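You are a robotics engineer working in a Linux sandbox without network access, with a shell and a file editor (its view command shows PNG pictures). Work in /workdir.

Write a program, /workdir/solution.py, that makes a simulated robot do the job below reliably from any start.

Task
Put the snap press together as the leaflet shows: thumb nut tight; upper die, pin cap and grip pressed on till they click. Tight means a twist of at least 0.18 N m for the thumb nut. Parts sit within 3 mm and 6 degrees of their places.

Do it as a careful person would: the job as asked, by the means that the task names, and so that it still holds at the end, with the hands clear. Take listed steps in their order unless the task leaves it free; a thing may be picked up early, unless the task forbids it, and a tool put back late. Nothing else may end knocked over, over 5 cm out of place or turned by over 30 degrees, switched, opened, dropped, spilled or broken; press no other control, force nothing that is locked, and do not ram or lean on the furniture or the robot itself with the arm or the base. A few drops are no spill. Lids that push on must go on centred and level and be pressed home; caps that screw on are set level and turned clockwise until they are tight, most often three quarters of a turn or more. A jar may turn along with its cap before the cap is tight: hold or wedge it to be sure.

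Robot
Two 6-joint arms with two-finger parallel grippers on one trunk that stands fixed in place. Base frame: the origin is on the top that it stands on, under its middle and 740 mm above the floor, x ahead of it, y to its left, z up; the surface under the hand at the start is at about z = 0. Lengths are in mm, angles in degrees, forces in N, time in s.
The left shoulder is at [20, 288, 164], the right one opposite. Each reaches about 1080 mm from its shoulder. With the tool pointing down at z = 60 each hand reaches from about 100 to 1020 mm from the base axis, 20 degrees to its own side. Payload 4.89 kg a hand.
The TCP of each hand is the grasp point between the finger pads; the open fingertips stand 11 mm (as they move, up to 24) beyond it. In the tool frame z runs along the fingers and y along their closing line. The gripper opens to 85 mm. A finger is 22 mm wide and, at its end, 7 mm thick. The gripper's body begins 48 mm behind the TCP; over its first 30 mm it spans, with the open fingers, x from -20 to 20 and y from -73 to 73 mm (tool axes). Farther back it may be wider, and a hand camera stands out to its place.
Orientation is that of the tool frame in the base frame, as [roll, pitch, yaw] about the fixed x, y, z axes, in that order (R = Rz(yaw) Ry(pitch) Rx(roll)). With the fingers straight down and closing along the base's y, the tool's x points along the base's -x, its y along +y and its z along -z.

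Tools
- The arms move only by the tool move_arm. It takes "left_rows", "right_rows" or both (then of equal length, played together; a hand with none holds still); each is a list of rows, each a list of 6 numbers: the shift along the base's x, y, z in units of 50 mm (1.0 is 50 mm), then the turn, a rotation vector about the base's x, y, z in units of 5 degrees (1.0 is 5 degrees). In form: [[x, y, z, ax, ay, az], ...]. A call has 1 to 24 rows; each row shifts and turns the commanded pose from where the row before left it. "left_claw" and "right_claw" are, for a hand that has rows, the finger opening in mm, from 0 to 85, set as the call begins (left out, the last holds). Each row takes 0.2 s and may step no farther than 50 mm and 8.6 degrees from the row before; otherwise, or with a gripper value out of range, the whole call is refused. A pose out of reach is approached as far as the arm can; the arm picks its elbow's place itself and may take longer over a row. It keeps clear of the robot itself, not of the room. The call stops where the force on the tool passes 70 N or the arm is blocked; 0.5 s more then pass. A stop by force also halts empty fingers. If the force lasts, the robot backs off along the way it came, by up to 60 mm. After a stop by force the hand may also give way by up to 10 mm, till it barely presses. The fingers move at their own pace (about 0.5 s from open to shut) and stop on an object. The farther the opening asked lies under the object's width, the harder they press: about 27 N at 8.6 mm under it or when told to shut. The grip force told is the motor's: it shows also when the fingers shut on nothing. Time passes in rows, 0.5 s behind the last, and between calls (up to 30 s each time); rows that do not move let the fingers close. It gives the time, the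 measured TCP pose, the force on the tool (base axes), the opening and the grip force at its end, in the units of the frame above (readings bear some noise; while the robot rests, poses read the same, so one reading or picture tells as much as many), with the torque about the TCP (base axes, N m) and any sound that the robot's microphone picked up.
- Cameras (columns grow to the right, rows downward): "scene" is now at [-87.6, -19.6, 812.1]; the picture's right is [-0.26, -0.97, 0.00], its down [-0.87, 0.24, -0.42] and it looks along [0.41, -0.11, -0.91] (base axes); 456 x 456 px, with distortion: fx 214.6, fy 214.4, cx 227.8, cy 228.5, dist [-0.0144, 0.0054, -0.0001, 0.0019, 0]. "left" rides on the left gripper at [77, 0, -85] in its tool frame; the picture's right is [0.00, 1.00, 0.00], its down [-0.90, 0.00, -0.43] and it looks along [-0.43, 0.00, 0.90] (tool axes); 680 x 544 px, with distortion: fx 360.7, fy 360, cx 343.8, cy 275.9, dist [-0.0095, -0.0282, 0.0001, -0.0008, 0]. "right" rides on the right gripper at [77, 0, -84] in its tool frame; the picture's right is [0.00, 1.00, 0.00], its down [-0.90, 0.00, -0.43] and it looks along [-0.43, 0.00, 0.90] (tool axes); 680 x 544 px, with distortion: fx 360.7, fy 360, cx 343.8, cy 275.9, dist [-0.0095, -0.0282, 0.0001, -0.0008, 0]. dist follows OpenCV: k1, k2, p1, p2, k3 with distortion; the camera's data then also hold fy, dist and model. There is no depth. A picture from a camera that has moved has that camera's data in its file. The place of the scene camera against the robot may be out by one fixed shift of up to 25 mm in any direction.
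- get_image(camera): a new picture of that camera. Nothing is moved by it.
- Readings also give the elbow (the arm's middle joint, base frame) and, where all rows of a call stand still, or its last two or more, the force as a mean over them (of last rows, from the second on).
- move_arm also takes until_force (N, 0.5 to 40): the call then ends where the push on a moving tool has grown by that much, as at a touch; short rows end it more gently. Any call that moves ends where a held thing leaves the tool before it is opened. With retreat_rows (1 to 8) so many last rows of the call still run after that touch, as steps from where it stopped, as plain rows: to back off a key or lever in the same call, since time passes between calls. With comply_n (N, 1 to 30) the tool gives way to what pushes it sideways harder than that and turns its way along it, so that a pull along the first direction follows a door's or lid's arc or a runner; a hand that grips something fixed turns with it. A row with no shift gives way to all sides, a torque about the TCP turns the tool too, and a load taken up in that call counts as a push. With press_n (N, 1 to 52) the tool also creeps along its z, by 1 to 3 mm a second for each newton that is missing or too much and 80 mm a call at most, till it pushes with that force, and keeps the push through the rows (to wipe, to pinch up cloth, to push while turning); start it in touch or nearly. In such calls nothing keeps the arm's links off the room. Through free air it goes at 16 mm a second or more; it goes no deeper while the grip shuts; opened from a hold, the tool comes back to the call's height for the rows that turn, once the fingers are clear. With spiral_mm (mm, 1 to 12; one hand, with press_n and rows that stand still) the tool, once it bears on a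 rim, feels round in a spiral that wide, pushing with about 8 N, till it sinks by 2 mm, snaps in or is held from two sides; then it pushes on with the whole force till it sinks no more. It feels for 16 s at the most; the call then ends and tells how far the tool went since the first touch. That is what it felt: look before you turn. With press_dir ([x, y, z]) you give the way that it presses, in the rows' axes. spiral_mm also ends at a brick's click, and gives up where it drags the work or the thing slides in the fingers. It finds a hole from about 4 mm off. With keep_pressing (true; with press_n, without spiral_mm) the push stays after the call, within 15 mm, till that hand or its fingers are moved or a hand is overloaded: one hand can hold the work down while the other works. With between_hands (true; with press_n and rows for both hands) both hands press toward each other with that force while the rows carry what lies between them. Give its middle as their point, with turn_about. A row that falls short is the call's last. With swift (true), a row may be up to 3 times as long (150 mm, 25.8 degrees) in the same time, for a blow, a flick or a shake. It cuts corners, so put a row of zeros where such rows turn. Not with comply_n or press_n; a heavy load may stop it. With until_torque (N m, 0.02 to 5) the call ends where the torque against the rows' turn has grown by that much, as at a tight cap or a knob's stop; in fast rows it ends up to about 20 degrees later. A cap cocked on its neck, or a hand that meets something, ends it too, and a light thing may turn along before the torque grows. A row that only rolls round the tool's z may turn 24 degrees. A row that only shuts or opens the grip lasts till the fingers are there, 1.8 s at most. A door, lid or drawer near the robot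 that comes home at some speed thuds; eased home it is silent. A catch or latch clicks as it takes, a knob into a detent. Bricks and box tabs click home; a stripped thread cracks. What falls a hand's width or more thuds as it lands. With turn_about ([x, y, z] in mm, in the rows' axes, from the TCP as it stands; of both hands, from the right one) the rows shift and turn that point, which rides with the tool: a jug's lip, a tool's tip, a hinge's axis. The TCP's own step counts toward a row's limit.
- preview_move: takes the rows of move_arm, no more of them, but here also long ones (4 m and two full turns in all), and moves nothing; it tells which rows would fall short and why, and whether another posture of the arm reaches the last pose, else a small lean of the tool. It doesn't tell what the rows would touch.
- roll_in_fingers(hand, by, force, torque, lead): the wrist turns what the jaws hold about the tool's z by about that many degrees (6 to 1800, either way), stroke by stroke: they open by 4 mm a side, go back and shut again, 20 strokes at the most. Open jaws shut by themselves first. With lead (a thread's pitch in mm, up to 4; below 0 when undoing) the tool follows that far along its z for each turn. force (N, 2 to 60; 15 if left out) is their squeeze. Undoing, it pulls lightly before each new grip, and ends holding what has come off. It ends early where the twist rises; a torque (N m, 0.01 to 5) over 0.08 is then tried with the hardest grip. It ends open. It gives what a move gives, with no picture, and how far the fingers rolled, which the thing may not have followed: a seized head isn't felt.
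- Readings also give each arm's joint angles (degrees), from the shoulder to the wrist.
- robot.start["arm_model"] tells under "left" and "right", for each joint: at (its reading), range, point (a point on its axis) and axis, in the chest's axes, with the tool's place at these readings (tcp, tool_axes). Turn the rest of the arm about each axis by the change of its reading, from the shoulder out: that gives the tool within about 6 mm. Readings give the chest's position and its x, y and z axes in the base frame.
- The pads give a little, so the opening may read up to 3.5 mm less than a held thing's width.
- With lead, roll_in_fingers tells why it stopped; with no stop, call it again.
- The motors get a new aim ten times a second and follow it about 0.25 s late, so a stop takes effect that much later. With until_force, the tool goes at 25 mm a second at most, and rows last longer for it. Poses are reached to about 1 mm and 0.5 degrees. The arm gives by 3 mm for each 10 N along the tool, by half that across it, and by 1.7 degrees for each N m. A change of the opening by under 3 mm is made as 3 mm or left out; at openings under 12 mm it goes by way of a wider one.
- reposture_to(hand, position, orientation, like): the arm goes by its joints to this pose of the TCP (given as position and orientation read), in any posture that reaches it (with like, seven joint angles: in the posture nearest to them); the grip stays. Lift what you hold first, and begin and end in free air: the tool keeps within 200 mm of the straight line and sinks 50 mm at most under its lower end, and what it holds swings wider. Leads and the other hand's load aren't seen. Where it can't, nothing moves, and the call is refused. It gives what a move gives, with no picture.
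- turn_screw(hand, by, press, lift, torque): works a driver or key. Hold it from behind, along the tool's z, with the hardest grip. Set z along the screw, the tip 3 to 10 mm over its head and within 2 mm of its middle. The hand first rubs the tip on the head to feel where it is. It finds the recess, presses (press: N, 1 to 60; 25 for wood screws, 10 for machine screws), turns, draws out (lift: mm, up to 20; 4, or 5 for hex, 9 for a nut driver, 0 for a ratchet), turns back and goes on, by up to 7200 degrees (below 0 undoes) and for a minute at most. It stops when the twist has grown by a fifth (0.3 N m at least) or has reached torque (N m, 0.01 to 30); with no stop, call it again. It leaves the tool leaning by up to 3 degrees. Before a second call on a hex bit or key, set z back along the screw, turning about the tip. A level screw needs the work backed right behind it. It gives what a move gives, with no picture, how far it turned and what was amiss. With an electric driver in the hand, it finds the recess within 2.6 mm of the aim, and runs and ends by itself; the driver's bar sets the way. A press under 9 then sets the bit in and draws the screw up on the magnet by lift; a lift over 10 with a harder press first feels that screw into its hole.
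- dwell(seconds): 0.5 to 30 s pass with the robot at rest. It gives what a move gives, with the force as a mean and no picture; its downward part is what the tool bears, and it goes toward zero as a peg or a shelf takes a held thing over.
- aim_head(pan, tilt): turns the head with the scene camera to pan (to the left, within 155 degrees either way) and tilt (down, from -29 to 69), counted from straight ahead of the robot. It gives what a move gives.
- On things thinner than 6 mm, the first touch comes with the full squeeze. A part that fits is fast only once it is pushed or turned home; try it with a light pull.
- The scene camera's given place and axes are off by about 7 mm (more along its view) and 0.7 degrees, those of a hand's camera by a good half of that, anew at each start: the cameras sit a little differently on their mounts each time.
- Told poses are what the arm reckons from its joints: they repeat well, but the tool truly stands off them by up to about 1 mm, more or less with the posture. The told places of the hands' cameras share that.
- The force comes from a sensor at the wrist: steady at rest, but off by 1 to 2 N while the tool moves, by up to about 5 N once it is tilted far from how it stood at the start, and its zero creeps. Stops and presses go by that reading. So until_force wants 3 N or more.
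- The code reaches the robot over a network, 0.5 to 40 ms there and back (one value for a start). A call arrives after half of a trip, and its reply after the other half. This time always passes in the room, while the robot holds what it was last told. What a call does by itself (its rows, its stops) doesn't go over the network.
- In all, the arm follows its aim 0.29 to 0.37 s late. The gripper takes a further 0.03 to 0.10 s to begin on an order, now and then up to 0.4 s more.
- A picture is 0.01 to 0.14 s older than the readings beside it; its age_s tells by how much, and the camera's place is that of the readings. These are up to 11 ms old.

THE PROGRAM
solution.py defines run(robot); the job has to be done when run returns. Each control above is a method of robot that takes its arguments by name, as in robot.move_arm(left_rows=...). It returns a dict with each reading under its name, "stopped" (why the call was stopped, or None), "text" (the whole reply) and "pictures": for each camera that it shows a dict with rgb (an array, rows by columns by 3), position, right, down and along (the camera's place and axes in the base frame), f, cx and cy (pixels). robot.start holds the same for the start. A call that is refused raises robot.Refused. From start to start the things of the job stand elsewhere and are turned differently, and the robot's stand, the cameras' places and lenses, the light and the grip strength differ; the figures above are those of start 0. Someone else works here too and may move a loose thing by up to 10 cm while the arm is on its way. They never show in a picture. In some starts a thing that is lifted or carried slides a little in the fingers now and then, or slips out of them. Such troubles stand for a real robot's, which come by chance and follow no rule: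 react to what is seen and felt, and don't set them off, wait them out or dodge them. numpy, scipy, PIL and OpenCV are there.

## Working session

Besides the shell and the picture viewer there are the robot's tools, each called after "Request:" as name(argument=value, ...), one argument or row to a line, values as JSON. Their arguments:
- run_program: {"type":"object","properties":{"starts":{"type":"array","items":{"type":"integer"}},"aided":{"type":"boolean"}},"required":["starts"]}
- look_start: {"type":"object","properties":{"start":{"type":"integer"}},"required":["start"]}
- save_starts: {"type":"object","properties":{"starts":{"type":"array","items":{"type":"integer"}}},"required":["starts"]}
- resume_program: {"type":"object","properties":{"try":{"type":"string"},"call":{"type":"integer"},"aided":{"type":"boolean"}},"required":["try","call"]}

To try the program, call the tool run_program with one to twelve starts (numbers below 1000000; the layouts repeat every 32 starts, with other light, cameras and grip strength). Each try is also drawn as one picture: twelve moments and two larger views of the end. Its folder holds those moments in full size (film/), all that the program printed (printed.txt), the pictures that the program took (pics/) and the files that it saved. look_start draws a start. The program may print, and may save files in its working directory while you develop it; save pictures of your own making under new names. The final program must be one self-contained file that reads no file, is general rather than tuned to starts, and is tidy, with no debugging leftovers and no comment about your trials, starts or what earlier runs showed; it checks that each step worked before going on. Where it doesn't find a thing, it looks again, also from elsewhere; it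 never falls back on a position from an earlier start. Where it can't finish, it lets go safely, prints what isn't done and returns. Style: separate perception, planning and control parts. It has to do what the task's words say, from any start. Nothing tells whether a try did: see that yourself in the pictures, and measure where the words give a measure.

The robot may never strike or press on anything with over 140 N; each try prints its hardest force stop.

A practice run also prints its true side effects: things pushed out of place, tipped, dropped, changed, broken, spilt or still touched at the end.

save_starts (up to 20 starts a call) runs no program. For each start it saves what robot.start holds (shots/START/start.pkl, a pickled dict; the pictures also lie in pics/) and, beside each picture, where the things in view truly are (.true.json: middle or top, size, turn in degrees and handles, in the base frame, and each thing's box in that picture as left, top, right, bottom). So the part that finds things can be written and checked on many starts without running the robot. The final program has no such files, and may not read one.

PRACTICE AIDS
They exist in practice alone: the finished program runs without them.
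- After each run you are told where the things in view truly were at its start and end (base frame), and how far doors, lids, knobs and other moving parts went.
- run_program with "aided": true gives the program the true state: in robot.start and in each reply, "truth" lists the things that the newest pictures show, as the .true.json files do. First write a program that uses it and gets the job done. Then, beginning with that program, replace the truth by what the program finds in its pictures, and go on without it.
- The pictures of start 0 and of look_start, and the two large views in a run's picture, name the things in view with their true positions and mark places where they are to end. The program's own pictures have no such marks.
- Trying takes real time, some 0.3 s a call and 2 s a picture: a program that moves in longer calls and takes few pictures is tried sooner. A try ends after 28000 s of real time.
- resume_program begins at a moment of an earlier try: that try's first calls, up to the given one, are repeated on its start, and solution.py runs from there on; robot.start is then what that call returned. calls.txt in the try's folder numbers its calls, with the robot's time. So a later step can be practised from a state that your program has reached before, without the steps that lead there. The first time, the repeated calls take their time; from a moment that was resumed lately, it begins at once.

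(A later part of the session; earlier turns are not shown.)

```bash
cd /workdir && cat src/c_perception.py
```

```text
# =============================================================================
# Perception
# =============================================================================

def ramp(values, zero, one):
    return np.clip((values - zero) / (one - zero), 0, 1)


def disc(width):
    return cv2.getStructuringElement(cv2.MORPH_ELLIPSE, (width, width))


def likeness_of(colour, red, blue, image):
    """How much each pixel looks like a colour, from its log(R / G) and log(B / G)."""
    if colour == "green":
        return ramp(red, -0.05, -0.2) * ramp(blue, 0.0, -0.1)
    if colour == "red":
        return ramp(red + blue, 0.3, 0.42)
    if colour == "brown":
        return ramp(red + blue / 2, 0.03, 0.08) * ramp(red + blue, 0.26, 0.18)
    if colour == "bench":
        return ramp(red + blue / 2, 0.08, 0.04) * ramp(red - blue, 0.14, 0.26) * ramp(red + blue, -0.4, -0.28)
    if colour == "brass":
        brass = ramp(red + blue, -0.25, -0.45) * ramp(red, -0.1, 0.0)
        glare = ramp(image[..., 1], 0.8, 0.92) * cv2.dilate(brass, disc(17))
        return np.maximum(brass, glare)
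    grey = ramp(red - blue, 0.32, 0.14) * ramp(red, -0.2, -0.1)
    if colour == "paper":
        bright = ramp(image[..., 1] / np.percentile(image[..., 1], 90), 0.66, 0.76).astype(np.float32)
        return cv2.morphologyEx(grey * bright, cv2.MORPH_CLOSE, np.ones((41, 41)))
    if colour == "wire":
        shade = np.log(image[..., 1] + 0.05)
        streaks = cv2.blur(np.abs(shade - cv2.medianBlur(shade, 5)), (5, 5))
        streaks = ramp(cv2.morphologyEx(streaks, cv2.MORPH_CLOSE, disc(5)), 0.012, 0.03)
        return np.maximum(streaks, grey * 0.5) * cv2.dilate(ramp(red - blue, 0.4, 0.25), disc(5))
    return grey


BENCH = (120, 620), (-680, 680)
FLOOR = Box((-400, 1000), (-1000, 1000), (-100, -3)).solid
BENCH_TINT = np.array([0.13, -0.27])


class Thing:
    """A rigid thing of the scene at the pose where it is believed to be."""

    def __init__(self, name, model, pose):
        self.name, self.model, self.pose = name, model, pose

    @property
    def solids(self):
        return self.model.solids.moved(self.pose)

    @property
    def centre(self):
        return carry(self.pose, self.model.centre)

    @property
    def middle(self):
        """Its own axes, set at its centre."""
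        return self.pose @ shift(*self.model.centre)

    @property
    def balls(self):
        return placed(self.pose, self.model.balls)

    def at(self, pose):
        return Thing(self.name, self.model, pose)

    def about_centre(self, move):
        return self.at(self.middle @ move @ shift(*-self.model.centre))


class Camera:
    """What is learnt about a camera: how it sits against its told pose, and its colour cast."""

    def __init__(self):
        self.pose, self.cast = SAME, None

    def balance(self, tints):
        """Takes the cast from the bench, which fills most of the camera's first picture."""
        if self.cast is None:
            offsets = tints.reshape(-1, 2)[::7] - BENCH_TINT
            counts, *bins = np.histogram2d(*offsets.T, bins=25, range=[(-0.125, 0.125)] * 2)
            peak = np.unravel_index(cv2.GaussianBlur(counts, (0, 0), 1.5).argmax(), counts.shape)
            self.cast = np.array([edges[k] + 0.005 for edges, k in zip(bins, peak)], np.float32)
        return tints - self.cast


def paint(hulls, corner, size):
    """The mask of these convex patches in a window of a picture."""
    mask = np.zeros(size[::-1], np.uint8)
    for pixels in hulls:
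        cv2.fillConvexPoly(mask, cv2.convexHull(np.round((pixels - corner) * 8).astype(np.int32)), 1, shift=3)
    return mask


class Lens:
    """Where a camera stands and how it projects; hands are the grippers as they stood."""

    def __init__(self, picture, frame, hands):
        self.frame, self.hands = frame, hands
        self.hand_solids = Solids.union([hand.solids for hand in hands]).grown(1.5)
        self.focal = np.array([picture["f"], picture.get("fy", picture["f"])])
        self.middle = np.array([picture["cx"], picture["cy"]])
        self.distortion = picture.get("dist", np.zeros(5))
        self.size = np.array(picture["rgb"].shape[1::-1])

    @property
    def eye(self):
        return self.frame[:3, 3]

    def project(self, points):
        local = carry(inverse(self.frame), points)
        flat = local[..., :2] / np.maximum(local[..., 2:], 1)
        square = np.minimum((flat ** 2).sum(-1, keepdims=True), 2)
        k1, k2, p1, p2, k3 = self.distortion
        skew = np.array([p2, p1])
        scale = 1 + square * (k1 + square * (k2 + square * k3)) + 2 * (flat @ skew)[..., None]
        return np.clip((flat * scale + square * skew) * self.focal + self.middle, -9000, 9000)

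    def frames(self, pixels, border=4):
        return ((pixels > border) & (pixels < self.size - 1 - border)).all(-1)

    def hulls(self, thing):
        """The thing's pieces that lie ahead of the camera, as pixels."""
        pieces = (carry(thing.pose, corners) for corners in thing.model.hulls)
        return [self.project(piece) for piece in pieces if ((piece - self.eye) @ self.frame[:3, 2]).min() > 3]

    def silhouette(self, things):
        return paint([hull for thing in things for hull in self.hulls(thing)], (0, 0), self.size)

    def outline(self, thing, others):
        """Points, pixels and pixel normals of the edges of a thing that can be seen."""
        edges = thing.model.outline(carry(inverse(thing.pose), self.eye))
        points = carry(thing.pose, edges[:, :3])
        pixels = self.project(points)
        blockers = (others.grown(-1) + self.hand_solids).in_line(thing.centre, self.eye, thing.model.radius)
        seen = self.frames(pixels) & ~blockers.hide(points, self.eye)
        points, pixels = points[seen], pixels[seen]
        tangents = unit(self.project(points + 0.2 * edges[seen, 3:] @ thing.pose[:3, :3].T) - pixels)
        return points, pixels, tangents[:, ::-1] * (-1, 1)


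def sample(image, pixels):
    pixels = pixels.astype(np.float32)
    return cv2.remap(image, pixels[..., 0], pixels[..., 1], cv2.INTER_CUBIC if image.ndim == 3 else cv2.INTER_LINEAR,
                     borderMode=cv2.BORDER_REPLICATE)


class View(Lens):
    """A picture; pose is the small error with which the arm held the camera for it."""

    def __init__(self, picture, camera, hands, pads):
        self.pads = pads
        self.told = shift(*picture["position"])
        self.told[:3, :3] = Rotation.from_matrix(
            np.column_stack([picture[axis] for axis in ("right", "down", "along")])).as_matrix()
        self.camera, self.pose = camera, SAME
        super().__init__(picture, None, hands)
        self.refresh()
        self.image = cv2.GaussianBlur(picture["rgb"].astype(np.float32) / 255, (0, 0), 0.7)
        logs = np.log(cv2.GaussianBlur(self.image, (0, 0), 0.7) + 0.025)
        self.tints = camera.balance(logs[..., ::2] - logs[..., 1:2])
        self._likeness = {}

    def covered(self):
        """The pixels that the robot's hands take up."""
        return self.silhouette(self.hands)

    def refresh(self):
        self.frame = self.told @ self.camera.pose @ self.pose

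    def likeness(self, colour):
        if colour not in self._likeness:
            self._likeness[colour] = likeness_of(colour, self.tints[..., 0], self.tints[..., 1], self.image)
        return self._likeness[colour]

    def cross_sections(self, thing, pixels, normals, steps):
        """Along each normal: how strong an edge there is, and how the thing's colour ends there."""
        tangents = normals[:, ::-1] * (-1, 1)
        lines = pixels[:, None] + normals[:, None] * steps[:, None]
        shades = sum(sample(self.image, lines + aside * tangents[:, None]) for aside in (-1.2, 0, 1.2)) / 3
        slopes = np.linalg.norm(np.gradient(shades, steps, axis=1), axis=2)
        slopes /= np.sqrt(shades.mean((1, 2)) + 0.02)[:, None]
        inside = sample(self.silhouette([thing]), pixels[:, None] + normals[:, None] * np.array([[-2.0], [2.0]]))
        outward = inside[:, :1].astype(float) - inside[:, 1:]
        width = round(4 / (steps[1] - steps[0]))
        kernel = np.r_[np.ones(width), 0, -np.ones(width)][None] / width
        fall = cv2.filter2D(sample(self.likeness(thing.model.colour), lines), -1, kernel,
                            borderType=cv2.BORDER_REPLICATE)
        return slopes, fall * outward

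    def match(self, thing, pixels, normals, reach):
        """How far along each normal the edge really lies, and how much to trust that."""
        steps = np.arange(-reach - 4, reach + 4.1, 0.5)
        slopes, fall = self.cross_sections(thing, pixels, normals, steps)
        peaks = (slopes >= np.roll(slopes, 1, 1)) & (slopes > np.roll(slopes, -1, 1)) & (np.abs(steps) <= reach)
        quality = peaks * slopes / (slopes + 0.08) * np.maximum(0.5 + fall, 0.1)
        best = np.clip((quality * np.exp(-(steps / reach) ** 2)).argmax(1), 1, len(steps) - 2)
        rows = np.arange(len(best))
        before, top, after = (slopes[rows, best + k] for k in (-1, 0, 1))
        fine = np.clip((before - after) / np.minimum(2 * (before - 2 * top + after), -1e-9), -0.5, 0.5)
        return steps[best] + 0.5 * fine, quality[rows, best] * (top > 0.025)


SLACK = (0.5, 0.5, 0.5, 0.08, 0.08, 0.08)
ON_BENCH = (10, 10, 0, 0, 0, 10)


def solids_of(things):
    return Solids.union([thing.solids for thing in things])


def sightings(thing, views, known):
    """What a fit of a thing rests on: each view, with the solids that may hide the thing in it."""
    others = solids_of(other for other in known if other.name != thing.name)
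    return [(view, thing, others) for view in views]


def fit(seen, freedoms, reaches=(6, 4, 3, 2, 2)):
    """Adjusts poses so that the edges of the things seen fall on the edges in the pictures.

    A freedom is (owner, spreads) or (owner, spreads, frame): the owner's pose may
    shift along and turn about the frame's axes by about so much.  Owners are
    things, cameras or views.
    """
    owners = [freedom[0] for freedom in freedoms]
    frames = [freedom[2] if len(freedom) > 2 else freedom[0].middle if isinstance(freedom[0], Thing) else None
              for freedom in freedoms]
    firsts = [owner.pose for owner in owners]
    firmness = 1 / np.maximum(np.concatenate([freedom[1] for freedom in freedoms]), 1e-4) ** 2
    change = np.zeros(6 * len(owners))
    for reach in reaches:
        equations = []
        for view, thing, others in seen:
            points, pixels, normals = view.outline(thing, others)
            if len(points) < 4:
                continue
            local = carry(inverse(view.frame), points)
            sideways = normals * view.focal / local[:, 2:]
            pull = np.column_stack([sideways, -(sideways * local[:, :2]).sum(1) / local[:, 2]]) @ view.frame[:3, :3].T
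            rates = np.zeros((len(points), len(change)))
            for k, owner in enumerate(owners):
                if owner in (thing, view, view.camera):
                    frame, sign = (frames[k], 1) if owner is thing else (view.frame, -1)
                    origin = carry(frame, change[6 * k:6 * k + 3] * (owner is thing))
                    twist = np.radians(np.cross(points - origin, pull))
                    rates[:, 6 * k:6 * k + 6] = sign * np.hstack([pull @ frame[:3, :3], twist @ frame[:3, :3]])
            equations.append((rates, *view.match(thing, pixels, normals, reach)))
        if not equations:
            return
        rates, offsets, trust = (np.concatenate(part) for part in zip(*equations))
        step = np.zeros_like(change)
        for width in (reach, reach / 2, reach / 3, reach / 3):
            weights = trust / (1 + ((offsets - rates @ step) / width) ** 2) ** 2 / max(1, reach / 3) ** 2
            step = np.linalg.solve(rates.T @ (rates * weights[:, None]) + np.diag(firmness),
                                   rates.T @ (weights * offsets) - firmness * change)
        change += step
        for owner, frame, first, amounts in zip(owners, frames, firsts, change.reshape(-1, 6)):
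            move = shift(*amounts[:3]) @ turn(*amounts[3:])
            owner.pose = first @ move if frame is None else frame @ move @ inverse(frame) @ first
        for view, _, _ in seen:
            view.refresh()


def sharpness(seen):
    """From 0 to 1, how well the pictures bear out the edges of the things seen."""
    grades = []
    for view, thing, others in seen:
        _, pixels, normals = view.outline(thing, others)
        if len(pixels) >= 4:
            steps = np.arange(-5, 5.1, 0.5)
            slopes, _ = view.cross_sections(thing, pixels, normals, steps)
            close = slopes[:, np.abs(steps) <= 0.6].max(1)
            beside = np.median(slopes[:, np.abs(steps) > 1.6], axis=1)
            grades += list(np.clip((close - beside) / (close + 0.04), 0, 1))
    return sum(grades) / (len(grades) + 5)


def calibrate(press, views, known):
    """Learns the pose of the press and how the cameras sit, from the press and the finger pads."""
    seen = sightings(press, views, known)
    cameras = list(dict.fromkeys(view.camera for view in views))
    freedoms = [(press, (5, 5, 0, 0, 0, 3))] + [(camera, (3, 3, 7, 0.4, 0.4, 0.4)) for camera in cameras]
    fit(seen, freedoms, (16, 12, 8, 6, 4, 3))
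    fingers = [copy.copy(view) for view in views]
    for view in fingers:
        view.hand_solids = Solids()
    fit(seen + [(view, view.pads, Solids()) for view in fingers],
        freedoms + [(view, SLACK) for view in views], (6, 4, 3, 2, 2, 2))
    return min(sharpness([sighting]) for sighting in seen)


def follow_up(thing, views, known):
    """Corrects the pose of a thing that lies still by the last of these views; tells whether it is there."""
    spreads = (2, 2, 1, 2, 2, 0 if thing.model.is_round else 2)
    fit(sightings(thing, views, known), [(thing, spreads)] + [(view, SLACK) for view in views[:-1]])
    return sharpness(sightings(thing, views[-1:], known)) > 0.25


class Patches:
    """The patches of one colour in a view that no known thing accounts for."""

    def __init__(self, view, colour, known):
        taken = view.silhouette([thing for thing in known if (thing.model.colour == "brown") == (colour == "brown")])
        self.view = view
        self.open = 1 - cv2.dilate(taken | view.covered, disc(5)).astype(np.float32)
        self.map = cv2.morphologyEx(view.likeness(colour), cv2.MORPH_CLOSE, disc(3)) * self.open

    def shows(self, points):
        pixels = self.view.project(points)
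        return self.view.frames(pixels) & (sample(self.view.covered, pixels) == 0)

    def blobs(self, points, girth):
        """How much the points lie in the middle of a patch about so thick."""
        widths = girth * self.view.focal[0] / np.linalg.norm(points - self.view.eye, axis=-1)
        sizes = np.round(np.log(widths) / 0.3)
        pixels, shown, scores = self.view.project(points), self.shows(points), np.zeros(widths.shape)
        for size in np.unique(sizes[shown]):
            inner, outer = (cv2.blur(self.map, (round(math.exp(0.3 * size) * times) | 1,) * 2) for times in (0.8, 2.2))
            scores += (shown & (sizes == size)) * sample(inner - outer, pixels)
        return scores

    def overlap(self, thing):
        """The areas that the thing's silhouette and the patches there have in common, and in all."""
        hulls = self.view.hulls(thing)
        pixels = np.vstack(hulls or [np.full((1, 2), -99)])
        border = int(np.clip(0.15 * np.ptp(pixels, axis=0).min(), 6, 40))
        low = np.clip(pixels.min(0) - border - 2, 0, self.view.size).astype(int)
        high = np.clip(pixels.max(0) + border + 2, 0, self.view.size).astype(int)
        if (high <= low).any():
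            return 0, 0
        window = np.s_[low[1]:high[1], low[0]:high[0]]
        mask = paint(hulls, low, high - low)
        rim = cv2.dilate(mask, np.ones((2 * border + 1,) * 2, np.uint8)) - mask
        return ((self.map[window] * mask).sum(),
                ((0.2 + 0.8 * self.open[window]) * mask + self.map[window] * rim).sum())


def overlap(thing, patches):
    common, either = np.sum([patch.overlap(thing) for patch in patches], axis=0)
    return common / (either + 1)


def climb(thing, patches, spreads):
    """Shifts and turns a thing, as far as its spreads let it, to where it overlaps best."""
    best = overlap(thing, patches)
    moves = [move for move, free in zip(np.diag([thing.model.radius / 12 + 1.5] * 3 + [9] * 3), spreads) if free]
    for scale, move, sign in itertools.product((1, 0.4), moves * 2, (1, -1)):
        step = shift(*sign * scale * move[:3]) @ turn(*sign * scale * move[3:])
        for _ in range(8):
            moved = thing.about_centre(step)
            score = overlap(moved, patches)
            if score <= best:
                break
            thing, best = moved, score
    return best, thing


def spots(patches, girth, region, count):
    """Places in a region (three spans) where the views agree on a patch about so thick."""
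    step = max(3.0, girth / 8)
    grid = np.stack(np.meshgrid(spread(*region[0], step), spread(*region[1], step), spread(*region[2], 2 * step)), -1)
    grid = grid.reshape(len(grid), -1, 3)
    seen = sum(patch.shows(grid) for patch in patches)
    scores = sum(patch.blobs(grid, girth) for patch in patches) / (seen + 1.0) * (seen >= min(2, len(patches)))
    scores, grid, found = scores[scores > 0.04], grid[scores > 0.04], []
    while len(found) < count and len(scores):
        found.append(grid[scores.argmax()])
        apart = np.linalg.norm((grid - found[-1])[:, :2], axis=1) > girth * 0.45
        scores, grid = scores[apart], grid[apart]
    return found


def likely_turns(model, upright_only):
    if upright_only:
        return [turn(0, 0, yaw) for yaw in (range(-30, 31, 10) if model is LEAFLET else range(0, 360, 15))]
    if model.is_round:
        return [turn(0, 0, yaw) @ turn(0, tilt, 0) for tilt, step in
                ((0, 360), (25, 60), (50, 30), (75, 22), (90, 22), (105, 22), (130, 45), (180, 360))
                for yaw in range(0, 360, step)]
    return [turn(0, 0, yaw) @ turn(*lean) for yaw in range(0, 180, 10)
            for lean in ((0, 0, 0), (30, 0, 0), (-30, 0, 0), (90, 0, 0), (0, 90, 0))]


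def by_score(entries, count):
    return sorted(entries, key=lambda entry: -entry[0])[:count]


def search(thing, views, known, region, upright_only=False, tried=()):
    """Looks for a thing in a region; gives (merit, thing) for the best poses, the best first.

    Poses to be tried besides may be given.  A merit runs from 0 to 1.
    """
    model, known = thing.model, [other for other in known if other.name != thing.name]
    spreads = ON_BENCH if upright_only else (10, 10, 10, 20, 20, 0 if model.is_round else 20)
    patches = [Patches(view, model.colour, known) for view in views]
    blockers = solids_of(known).grown(-3)

    def witnesses(point):
        clear = [patch for patch in patches if patch.shows(point[None, None]).all()
                 and (upright_only or not blockers.hide(point[None] + 5 * UP, patch.view.eye).all())]
        return sorted(clear, key=lambda patch: np.linalg.norm(patch.view.eye - point))[:4] or patches

    rough = []
    for spot in spots(patches, model.girth, region, 16 if np.ptp(region[0]) > 99 and not upright_only else 8):
        near = witnesses(spot)
        guesses = (thing.at(shift(*spot) @ turned @ shift(*-model.centre))
                   for turned in likely_turns(model, upright_only))
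        rough += by_score(((overlap(guess, near), guess, near) for guess in guesses), 6)
    climbed = by_score([(*climb(guess, near, spreads), near) for _, guess, near in by_score(rough, 14)], 8)
    if climbed and model.is_round:
        _, best, near = climbed[0]
        for axis in (UP, best.pose[:3, 2] * (1, 1, 0) + 1e-6):
            level = thing.at(shift(*best.centre) @ pointing(axis) @ shift(*-model.centre))
            climbed.append((*climb(level, near, spreads[:3]), near))
    results = []
    for _, guess, near in climbed + [(0, thing.at(pose), witnesses(thing.at(pose).centre)) for pose in tried]:
        for twin in map(guess.about_centre, model.twins):
            seen = sightings(twin, [patch.view for patch in near], known)
            fit(seen, [(twin, spreads)], (8, 5, 4, 3, 2))
            sunk = 0 if upright_only else -(blockers + FLOOR).clearance(twin.balls, 0)
            askew = 0.25 < abs(twin.pose[2, 2]) < 0.98
            results.append(((overlap(twin, near) + 2 * sharpness(seen)) / 3 - 0.02 * sunk - 0.03 * askew, twin))
    return by_score(results, len(results))


def distinct(results, count):
    """The best of the results of a search that lie apart."""
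    kept = []
    for merit, thing in results:
        if merit > 0.25 and all(np.linalg.norm(thing.centre - other.centre) > 30 for other in kept):
            kept.append(thing)
    return kept[:count]


def heaps(views, known):
    """Columns around what else lies on the bench: the places where no view shows the bare top."""
    cell = 12.0
    grid = np.stack(np.meshgrid(np.arange(*BENCH[0], cell), np.arange(*BENCH[1], cell), np.arange(6, 90, cell)), -1)
    strange, plain = 0, 0
    for view in views:
        pixels = view.project(grid.reshape(len(grid), -1, 3))
        tall = view.silhouette([thing for thing in known if thing.centre[2] > 80]) | view.covered
        shown = view.frames(pixels) & (sample(cv2.dilate(tall, disc(15)), pixels) == 0)
        usual = np.maximum(view.likeness("bench"), cv2.dilate(view.silhouette(known), disc(7)))
        usual = sample(usual, pixels) > 0.5
        strange, plain = strange + (shown & ~usual), plain + (shown & usual)
    filled = ((strange >= 2) & (plain <= strange / 4)).reshape(grid.shape[:3])
    ground = cv2.morphologyEx(filled[..., 0].astype(np.uint8), cv2.MORPH_OPEN, np.ones((3, 3), np.uint8))
    heights = ground * np.cumprod(filled, axis=2).sum(2) * cell
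    return Solids.union([Solids.one(shift(*grid[i, j, 0, :2], 0), (cell / 2, cell / 2, heights[i, j]), False)
                         for i, j in np.argwhere(heights)])
```

```bash
cd /workdir && cat src/d_planning.py src/e_control.py
```

```text
# =============================================================================
# Planning
# =============================================================================

TRAVEL_GAP = 14.0
FREE_GAP = 22.0
LEAST_GAP, AMPLE_GAP = 1.2, 3.0
JOINT_LEVERS = np.array([800, 900, 700, 400, 320, 130]) * math.pi / 180
EASY_JOINTS = np.array([20, 0, 100, 100, 90, 0])
LIMP = 12.0
OUT_OF_REACH = -1000.0


def arm_solids(side, pose, opening):
    """An arm with its hand as an obstacle for the other one."""
    links = arm_chain(side, arm_joints(side, pose, LIMP))[1]
    rods = [Rod(a - unit(b - a) * radius * 0.8, b + unit(b - a) * radius * 0.8, radius).solid for a, b, radius in links]
    return Solids.union(rods).moved(SAME, -12) + hand_model(round(opening)).solids.moved(pose, -3)


@functools.lru_cache(maxsize=None)
def hand_balls(opening):
    """The skin of the hand, with a margin that grows with the distance from the fingertips."""
    balls = hand_model(opening).balls.copy()
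    balls[:, 3] += np.clip(-balls[:, 2] / 20, 0, 4)
    return balls


class Space:
    """The room that one arm has among a set of obstacles."""

    def __init__(self, side, obstacles, opening, load=None):
        """load holds the balls, in the tool frame, of a part that is carried."""
        self.side, self.obstacles = side, obstacles
        self.balls = hand_balls(round(opening)) if load is None else np.vstack([hand_balls(round(opening)), load])

    def hand_gap(self, pose, cap=30.0):
        return self.obstacles.clearance(placed(pose, self.balls), cap)

    def arm_gap(self, joints, cap=30.0):
        pose, links = arm_chain(self.side, joints)
        chains = [rod_balls(*link) for link in links]
        gap = self.obstacles.clearance(np.vstack(chains[1:] + [chains[0][3:]]), cap)
        hand = placed(pose, np.array([(0, 0, -120, 45), (0, 0, -60, 70), (0, 0, 0, 50), (80, 0, -100, 28)]))
        for moving, fixed in ((np.vstack([hand, *chains[4:]]), chains[0]), (hand, chains[2])):
            apart = np.linalg.norm(moving[:, None, :3] - fixed[None, :, :3], axis=2)
            gap = min(gap, (apart - moving[:, 3:] - fixed[:, 3]).min())
        return gap

    def gap(self, joints, cap=30.0):
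        return min(self.hand_gap(arm_chain(self.side, joints)[0], cap), self.arm_gap(joints, cap))

    def admits_arm(self, pose):
        joints = arm_joints(self.side, pose)
        return joints is not None and self.arm_gap(joints, TRAVEL_GAP + 1) > TRAVEL_GAP

    def admits(self, pose):
        """Whether the tool at this pose is in reach and in free air."""
        return self.admits_arm(pose) and self.hand_gap(pose) > TRAVEL_GAP

    def way_out(self, pose):
        """The pose in free air to which the roomiest straight way leads from this one, or None."""
        gap = self.hand_gap(pose)
        if gap >= FREE_GAP:
            return pose
        back = -pose[:3, 2]
        level = unit(back * (1, 1, 0))
        best, least_cost = None, math.inf
        for way in map(unit, (back, UP, back + UP, level, level + back, (0, -1, 0), (0, 1, 0), (-1, 0, 0), (1, 0, 0))):
            cost = 0.0
            for gone in range(5, 160, 5):
                there = shift(*gone * way) @ pose
                room = self.hand_gap(there)
                cost += 1 / max(room, 0.5) ** 2
                if room < min(gap, 2) - 0.5 or cost >= 0.9 * least_cost:
                    break
                if room >= FREE_GAP:
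                    if self.admits_arm(there):
                        best, least_cost = there, cost
                    break
        return best

    def _leg_is_free(self, a, b, gap_a, gap_b):
        """Whether a straight move of the joints keeps its distance, as far as its ends allow."""
        length = np.linalg.norm((b - a) * JOINT_LEVERS) + 1e-6
        gone = 0.0
        while gone < length:
            need = min(TRAVEL_GAP, gap_a - 1 + 0.05 * gone, gap_b - 1 + 0.05 * (length - gone))
            gap = self.gap(a + (b - a) * gone / length, 70)
            if gap < need:
                return False
            gone += max(5.0, gap - need / 2)
        return True

    def _stand_offs(self, joints):
        """Postures that the arm can reach by lifting or drawing back the tool."""
        pose, gap = arm_chain(self.side, joints)[0], self.gap(joints)
        postures = [joints]
        for up, back in ((50, 0), (0, 50), (60, 50), (0, 110), (130, 0), (120, 80), (220, 0), (220, 60)):
            posture = arm_joints(self.side, shift(0, 0, up) @ pose @ shift(0, 0, -back), 4)
            if posture is not None and self._leg_is_free(joints, posture, gap, TRAVEL_GAP + 1):
                postures.append(posture)
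        return postures

    def route(self, start, goal):
        """Postures that lead clear of everything from one tool pose to another, or None."""
        first, last = arm_joints(self.side, start, LIMP), arm_joints(self.side, goal, 4)
        if first is None or last is None or self.gap(last) < AMPLE_GAP:
            return None

        def free(a, b):
            return self._leg_is_free(a, b, self.gap(a), self.gap(b))

        def duration(path):
            return sum(np.abs(b - a).max() for a, b in zip(path, path[1:]))

        if free(first, last):
            return [first, last]
        pairs = list(itertools.product(self._stand_offs(first), self._stand_offs(last)))
        for path in sorted(([first, a, b, last] for a, b in pairs), key=duration):
            if free(path[1], path[2]):
                return path
        dice = np.random.default_rng(0)
        for _ in range(300):
            a, b = pairs[dice.integers(len(pairs))]
            via = np.clip(a + (b - a) * dice.random() + dice.normal(0, 22, 6), *JOINT_RANGE.T)
            if self.gap(via) > TRAVEL_GAP + 5 and free(a, via) and free(via, b):
                return [first, a, via, b, last]
        return None


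def strain(side, pose):
    """How far from an easy posture the arm is at a tool pose; infinite if it is out of reach."""
    joints = arm_joints(side, pose)
    return math.inf if joints is None else float((((joints - EASY_JOINTS) / (150, 150, 150, 130, 80, 250)) ** 2).sum())


def viewpoint(target, distance, heading, tilt, roll=180):
    """The tool pose from which the hand's camera sees a target well clear of the fingers."""
    return (shift(*target) @ leaning(heading, tilt, roll) @ shift(0, 0, -distance)
            @ turn(0, 15, 0) @ shift(*-CAMERA_PLACE))


def viewpoints(side, start, thing, blockers, eyes, distances, tilts):
    """Tool poses for a look at a thing, the best first.

    A good one shows much of it, from another side than the eyes that have seen
    it already, and is near the pose at which the tool starts.
    """
    now = arm_joints(side, start, LIMP)
    rated = []
    for distance, tilt, heading, roll in itertools.product(distances, tilts, range(0, 360, 15), (180, 0)):
        pose = viewpoint(thing.centre, distance, heading, tilt, roll)
        joints = arm_joints(side, pose)
        if joints is None:
            continue
        eye = carry(pose, CAMERA_PLACE)
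        points = carry(thing.pose, thing.model.outline(carry(inverse(thing.pose), eye))[:, :3])
        shown = 1 - blockers.in_line(thing.centre, eye, thing.model.radius).hide(points, eye).mean()
        novelty = min([math.sin(math.radians(angle_between(eye - thing.centre, other - thing.centre)))
                       for other in eyes], default=1)
        worth = shown * min(novelty, 0.9) * distances[0] / distance
        rated.append((worth - 0.0012 * np.abs(joints - now).max() - 0.03 * strain(side, pose), pose))
    return [pose for _, pose in by_score(rated, len(rated))]


@functools.lru_cache(maxsize=None)
def grasps(name):
    """The ways to hold a part, the best first, as (quality, tool pose on the part's handle)."""
    part, model = PARTS[name], MODELS[name]
    tip, hand = fingertip(part.width), hand_model(round(part.width + 4)).solids
    line = np.outer(np.arange(part.span[0] + 0.25, part.span[1], 0.5), UP)
    skin = placed(inverse(part.handle), model.balls)
    heights = spread(part.span[0] - 3, part.span[1] + 6, max(2.5, np.ptp(part.span) / 6))
    found = {}
    for slant, height, depth in itertools.product(range(0, 151, 10), heights, (3, 5.5, 8, 11, 15)):
        grasp = shift(0, 0, height) @ leaning(0, slant) @ shift(0, 0, depth - tip)
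        across, _, along = carry(inverse(grasp), line).T
        on_pad = (np.abs(across) < 10) & (along < tip - 1) & (along > tip - 30)
        length = 0.5 * on_pad.sum()
        if length >= 4 and hand.clearance(placed(inverse(grasp), skin), 1) > 0:
            inset = np.minimum(10 - np.abs(across[on_pad]), tip - 1 - along[on_pad]).max()
            quality = (min(length / min(np.ptp(part.span), 18), 1) + 0.6 * min(inset / 7, 1)
                       - abs(slant - part.slant) / 120 - 0.01 * abs(across[on_pad].mean()) - 0.004 * depth)
            found[slant, round(grasp[0, 3] / 2), round(grasp[2, 3] / 1.5)] = quality, grasp
    return by_score(found.values(), len(found))


@functools.lru_cache(maxsize=None)
def spins(name):
    """The turns about its handle that make no difference to the fingers."""
    return np.array([turn(0, 0, angle) for angle in range(0, 360, 10 if MODELS[name].is_round else 180)])


def best_stance(space, choices, passes):
    """Of some tool poses, the roomiest and easiest one as (score, index), or None.

    passes are the shifts of that pose through which the tool has to get as well.
    """
    hopeful = np.arange(len(choices))
    for balls, reach in ((space.balls[space.balls[:, 2] > 15][::2], 40), (space.balls[::9], 200)):
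        points = balls[:, :3] @ choices[hopeful, :3, :3].transpose(0, 2, 1) + choices[hopeful, None, :3, 3]
        close = space.obstacles.near(choices[:, :3, 3].mean(0), reach + np.ptp(choices[:, :3, 3], axis=0).max() / 2)
        gaps = close.distances(points.reshape(-1, 3)).min(0, initial=99).reshape(-1, len(balls)) - balls[:, 3]
        hopeful = hopeful[gaps.min(1) >= LEAST_GAP]
    best = None
    for effort, index in sorted((0.15 * strain(space.side, choices[index]), index) for index in hopeful):
        if effort == math.inf or (best is not None and best[0] >= 1 - effort):
            break
        stops, gap = [way @ choices[index] for way in (SAME, *passes)], AMPLE_GAP
        for stop in stops:
            gap = space.hand_gap(stop, gap) if gap >= LEAST_GAP else gap
        score = 0.5 + 0.5 * gap / AMPLE_GAP - effort
        if gap >= LEAST_GAP and (best is None or score > best[0]) and all(map(space.admits_arm, (stops[0], stops[-1]))):
            best = score, index
    return best


@dataclass
class Transfer:
    """How a hand takes a part: grasp is the tool pose on it, and seat the part's pose at the end."""
    side: str
    grasp: np.ndarray
    seat: np.ndarray


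LIFT = 32.0
PICK_PLAY, RELEASE_PLAY = 14.0, 8.0


def plan_seat(name, side, grasp, seats, obstacles):
    """Of the poses that a part may end in, the best for this grasp as (score, pose), or None."""
    part = PARTS[name]
    way_in = [shift(*seats[0, :3, 2] * part.lead * share) for share in (0.5, 1)]
    stance = best_stance(Space(side, obstacles, part.width + RELEASE_PLAY), seats @ grasp, way_in)
    return stance and (stance[0], seats[stance[1]])


def plan_transfer(thing, side, seats, obstacles):
    """The best way for one hand to take a part from where it lies to one of its seats, or None."""
    part = PARTS[thing.name]
    space = Space(side, obstacles, part.width + PICK_PLAY)
    best, best_score = None, -math.inf
    for (quality, hold), roll in itertools.product(grasps(thing.name), (SAME, turn(0, 0, 180))):
        if quality + 1.75 < best_score:
            break
        choices = part.handle @ spins(thing.name) @ hold @ roll
        for group in [choices] if thing.model.is_round else choices[:, None]:
            taking = best_stance(space, thing.pose @ group, [shift(0, 0, LIFT)])
            if taking is None or quality + taking[0] + 0.9 < best_score:
                continue
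            setting = plan_seat(thing.name, side, group[taking[1]], seats, obstacles)
            if setting is not None and quality + taking[0] + setting[0] > best_score:
                best_score = quality + taking[0] + setting[0]
                best = Transfer(side, group[taking[1]], setting[1])
    return best


# =============================================================================
# Control
# =============================================================================

class Dropped(Trouble):
    """The held part has left the fingers."""


def drive(ways, claws=None, **options):
    """Runs hands through their poses, a row for each; tells whether a touch that was asked for ended it."""
    leader = next(iter(ways))
    for first in range(0, len(ways[leader]), 24):
        call = {hand.side + "_rows": hand.rows_through(poses[first:first + 24]) for hand, poses in ways.items()}
        call.update({hand.side + "_claw": float(np.clip(claw, 0, FULL_OPENING))
                     for hand, claw in (claws or {}).items() if claw is not None})
        reply = leader.robot.move_arm(**call, **options)
        leader.readings.update(reply)
        stop = reply["stopped"]
        for hand in ways:
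            hand.clicks += "click" in reply["text"]
            if stop or "press_n" in options:
                hand.aim = hand.pose
        if stop and "left the tool" in stop:
            raise Dropped("the part slipped out of the fingers")
        if stop and "as was asked" not in stop:
            raise Trouble(f"the {leader.side} arm {stop}")
        if stop:
            return True
    return False


class Hand:
    """One arm with its gripper and camera.

    aim is the pose that the arm is being told to keep; in contact it lies
    beyond the measured pose by as much as the arm gives.  load is the thing in
    the fingers, and held its pose in the tool frame.
    """

    def __init__(self, robot, side, readings):
        self.robot, self.side, self.readings = robot, side, readings
        self.camera = Camera()
        self.aim = self.pose
        self.load, self.held = None, SAME
        self.clicks = 0

    @property
    def pose(self):
        pose = shift(*self.readings[self.side + "_position"])
        pose[:3, :3] = Rotation.from_euler("xyz", self.readings[self.side + "_orientation"], degrees=True).as_matrix()
        return pose

    @property
    def opening(self):
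        return float(np.clip(self.readings[self.side + "_opening"], 0, FULL_OPENING + 1))

    @property
    def force(self):
        return np.array(self.readings[self.side + "_contact_force"], float)

    @property
    def torque(self):
        return np.array(self.readings[self.side + "_wrist_torque"], float)

    def picture(self):
        self.rest(1)
        return self.robot.get_image(camera=self.side)["pictures"][self.side]

    def rows_through(self, poses):
        rows = []
        for pose in poses:
            rows.append([*(pose[:3, 3] - self.aim[:3, 3]) / 50, *rotation_vector(pose @ inverse(self.aim)) / 5])
            self.aim = pose
        return np.round(rows, 5).tolist()

    def play(self, poses, claw=None, **options):
        return drive({self: poses}, {self: claw}, **options)

    def line(self, goal, step=25.0, **options):
        """Moves straight to a pose, by so many mm a row."""
        count = max(np.linalg.norm(goal[:3, 3] - self.aim[:3, 3]) / step,
                    np.linalg.norm(rotation_vector(goal @ inverse(self.aim))) / min(7, 2 * step), 0.5)
        return self.play([between(self.aim, goal, share) for share in spread(0, 1, 1 / count)[1:]], **options)

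    def creep(self, goal):
        """Moves slowly to a pose, on a way that should be free."""
        if self.line(goal, 5, until_force=8):
            raise Trouble(f"the {self.side} hand touched something on its way")

    def rest(self, rows=2, claw=None):
        """Stands still, so that the fingers finish moving and the force is a mean."""
        self.play([self.aim] * rows, claw)

    def settle(self, goal, within=0.25):
        """In free air: corrects the aim till the measured pose is the goal."""
        for _ in range(4):
            off = np.linalg.norm(goal[:3, 3] - self.pose[:3, 3])
            if off < within and np.linalg.norm(rotation_vector(goal @ inverse(self.pose))) < within:
                break
            self.aim = self.pose
            self.line(goal, 4)
        self.aim = self.pose

    def follow(self, postures, claw=None):
        """Travels through postures that were planned from where the arm stands."""
        poses = []
        for a, b in zip(postures, postures[1:]):
            for count in itertools.count(1) if np.any(a != b) else ():
                leg = [arm_chain(self.side, a + (b - a) * share)[0] for share in np.linspace(0, 1, count + 1)]
                if all(np.linalg.norm(q[:3, 3] - p[:3, 3]) < 46
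                       and np.linalg.norm(rotation_vector(q @ inverse(p))) < 8.4 for p, q in zip(leg, leg[1:])):
                    poses += leg[1:] + leg[-1:]
                    break
        self.aim = self.pose
        self.play(poses[:-1] or [self.aim], claw)
```

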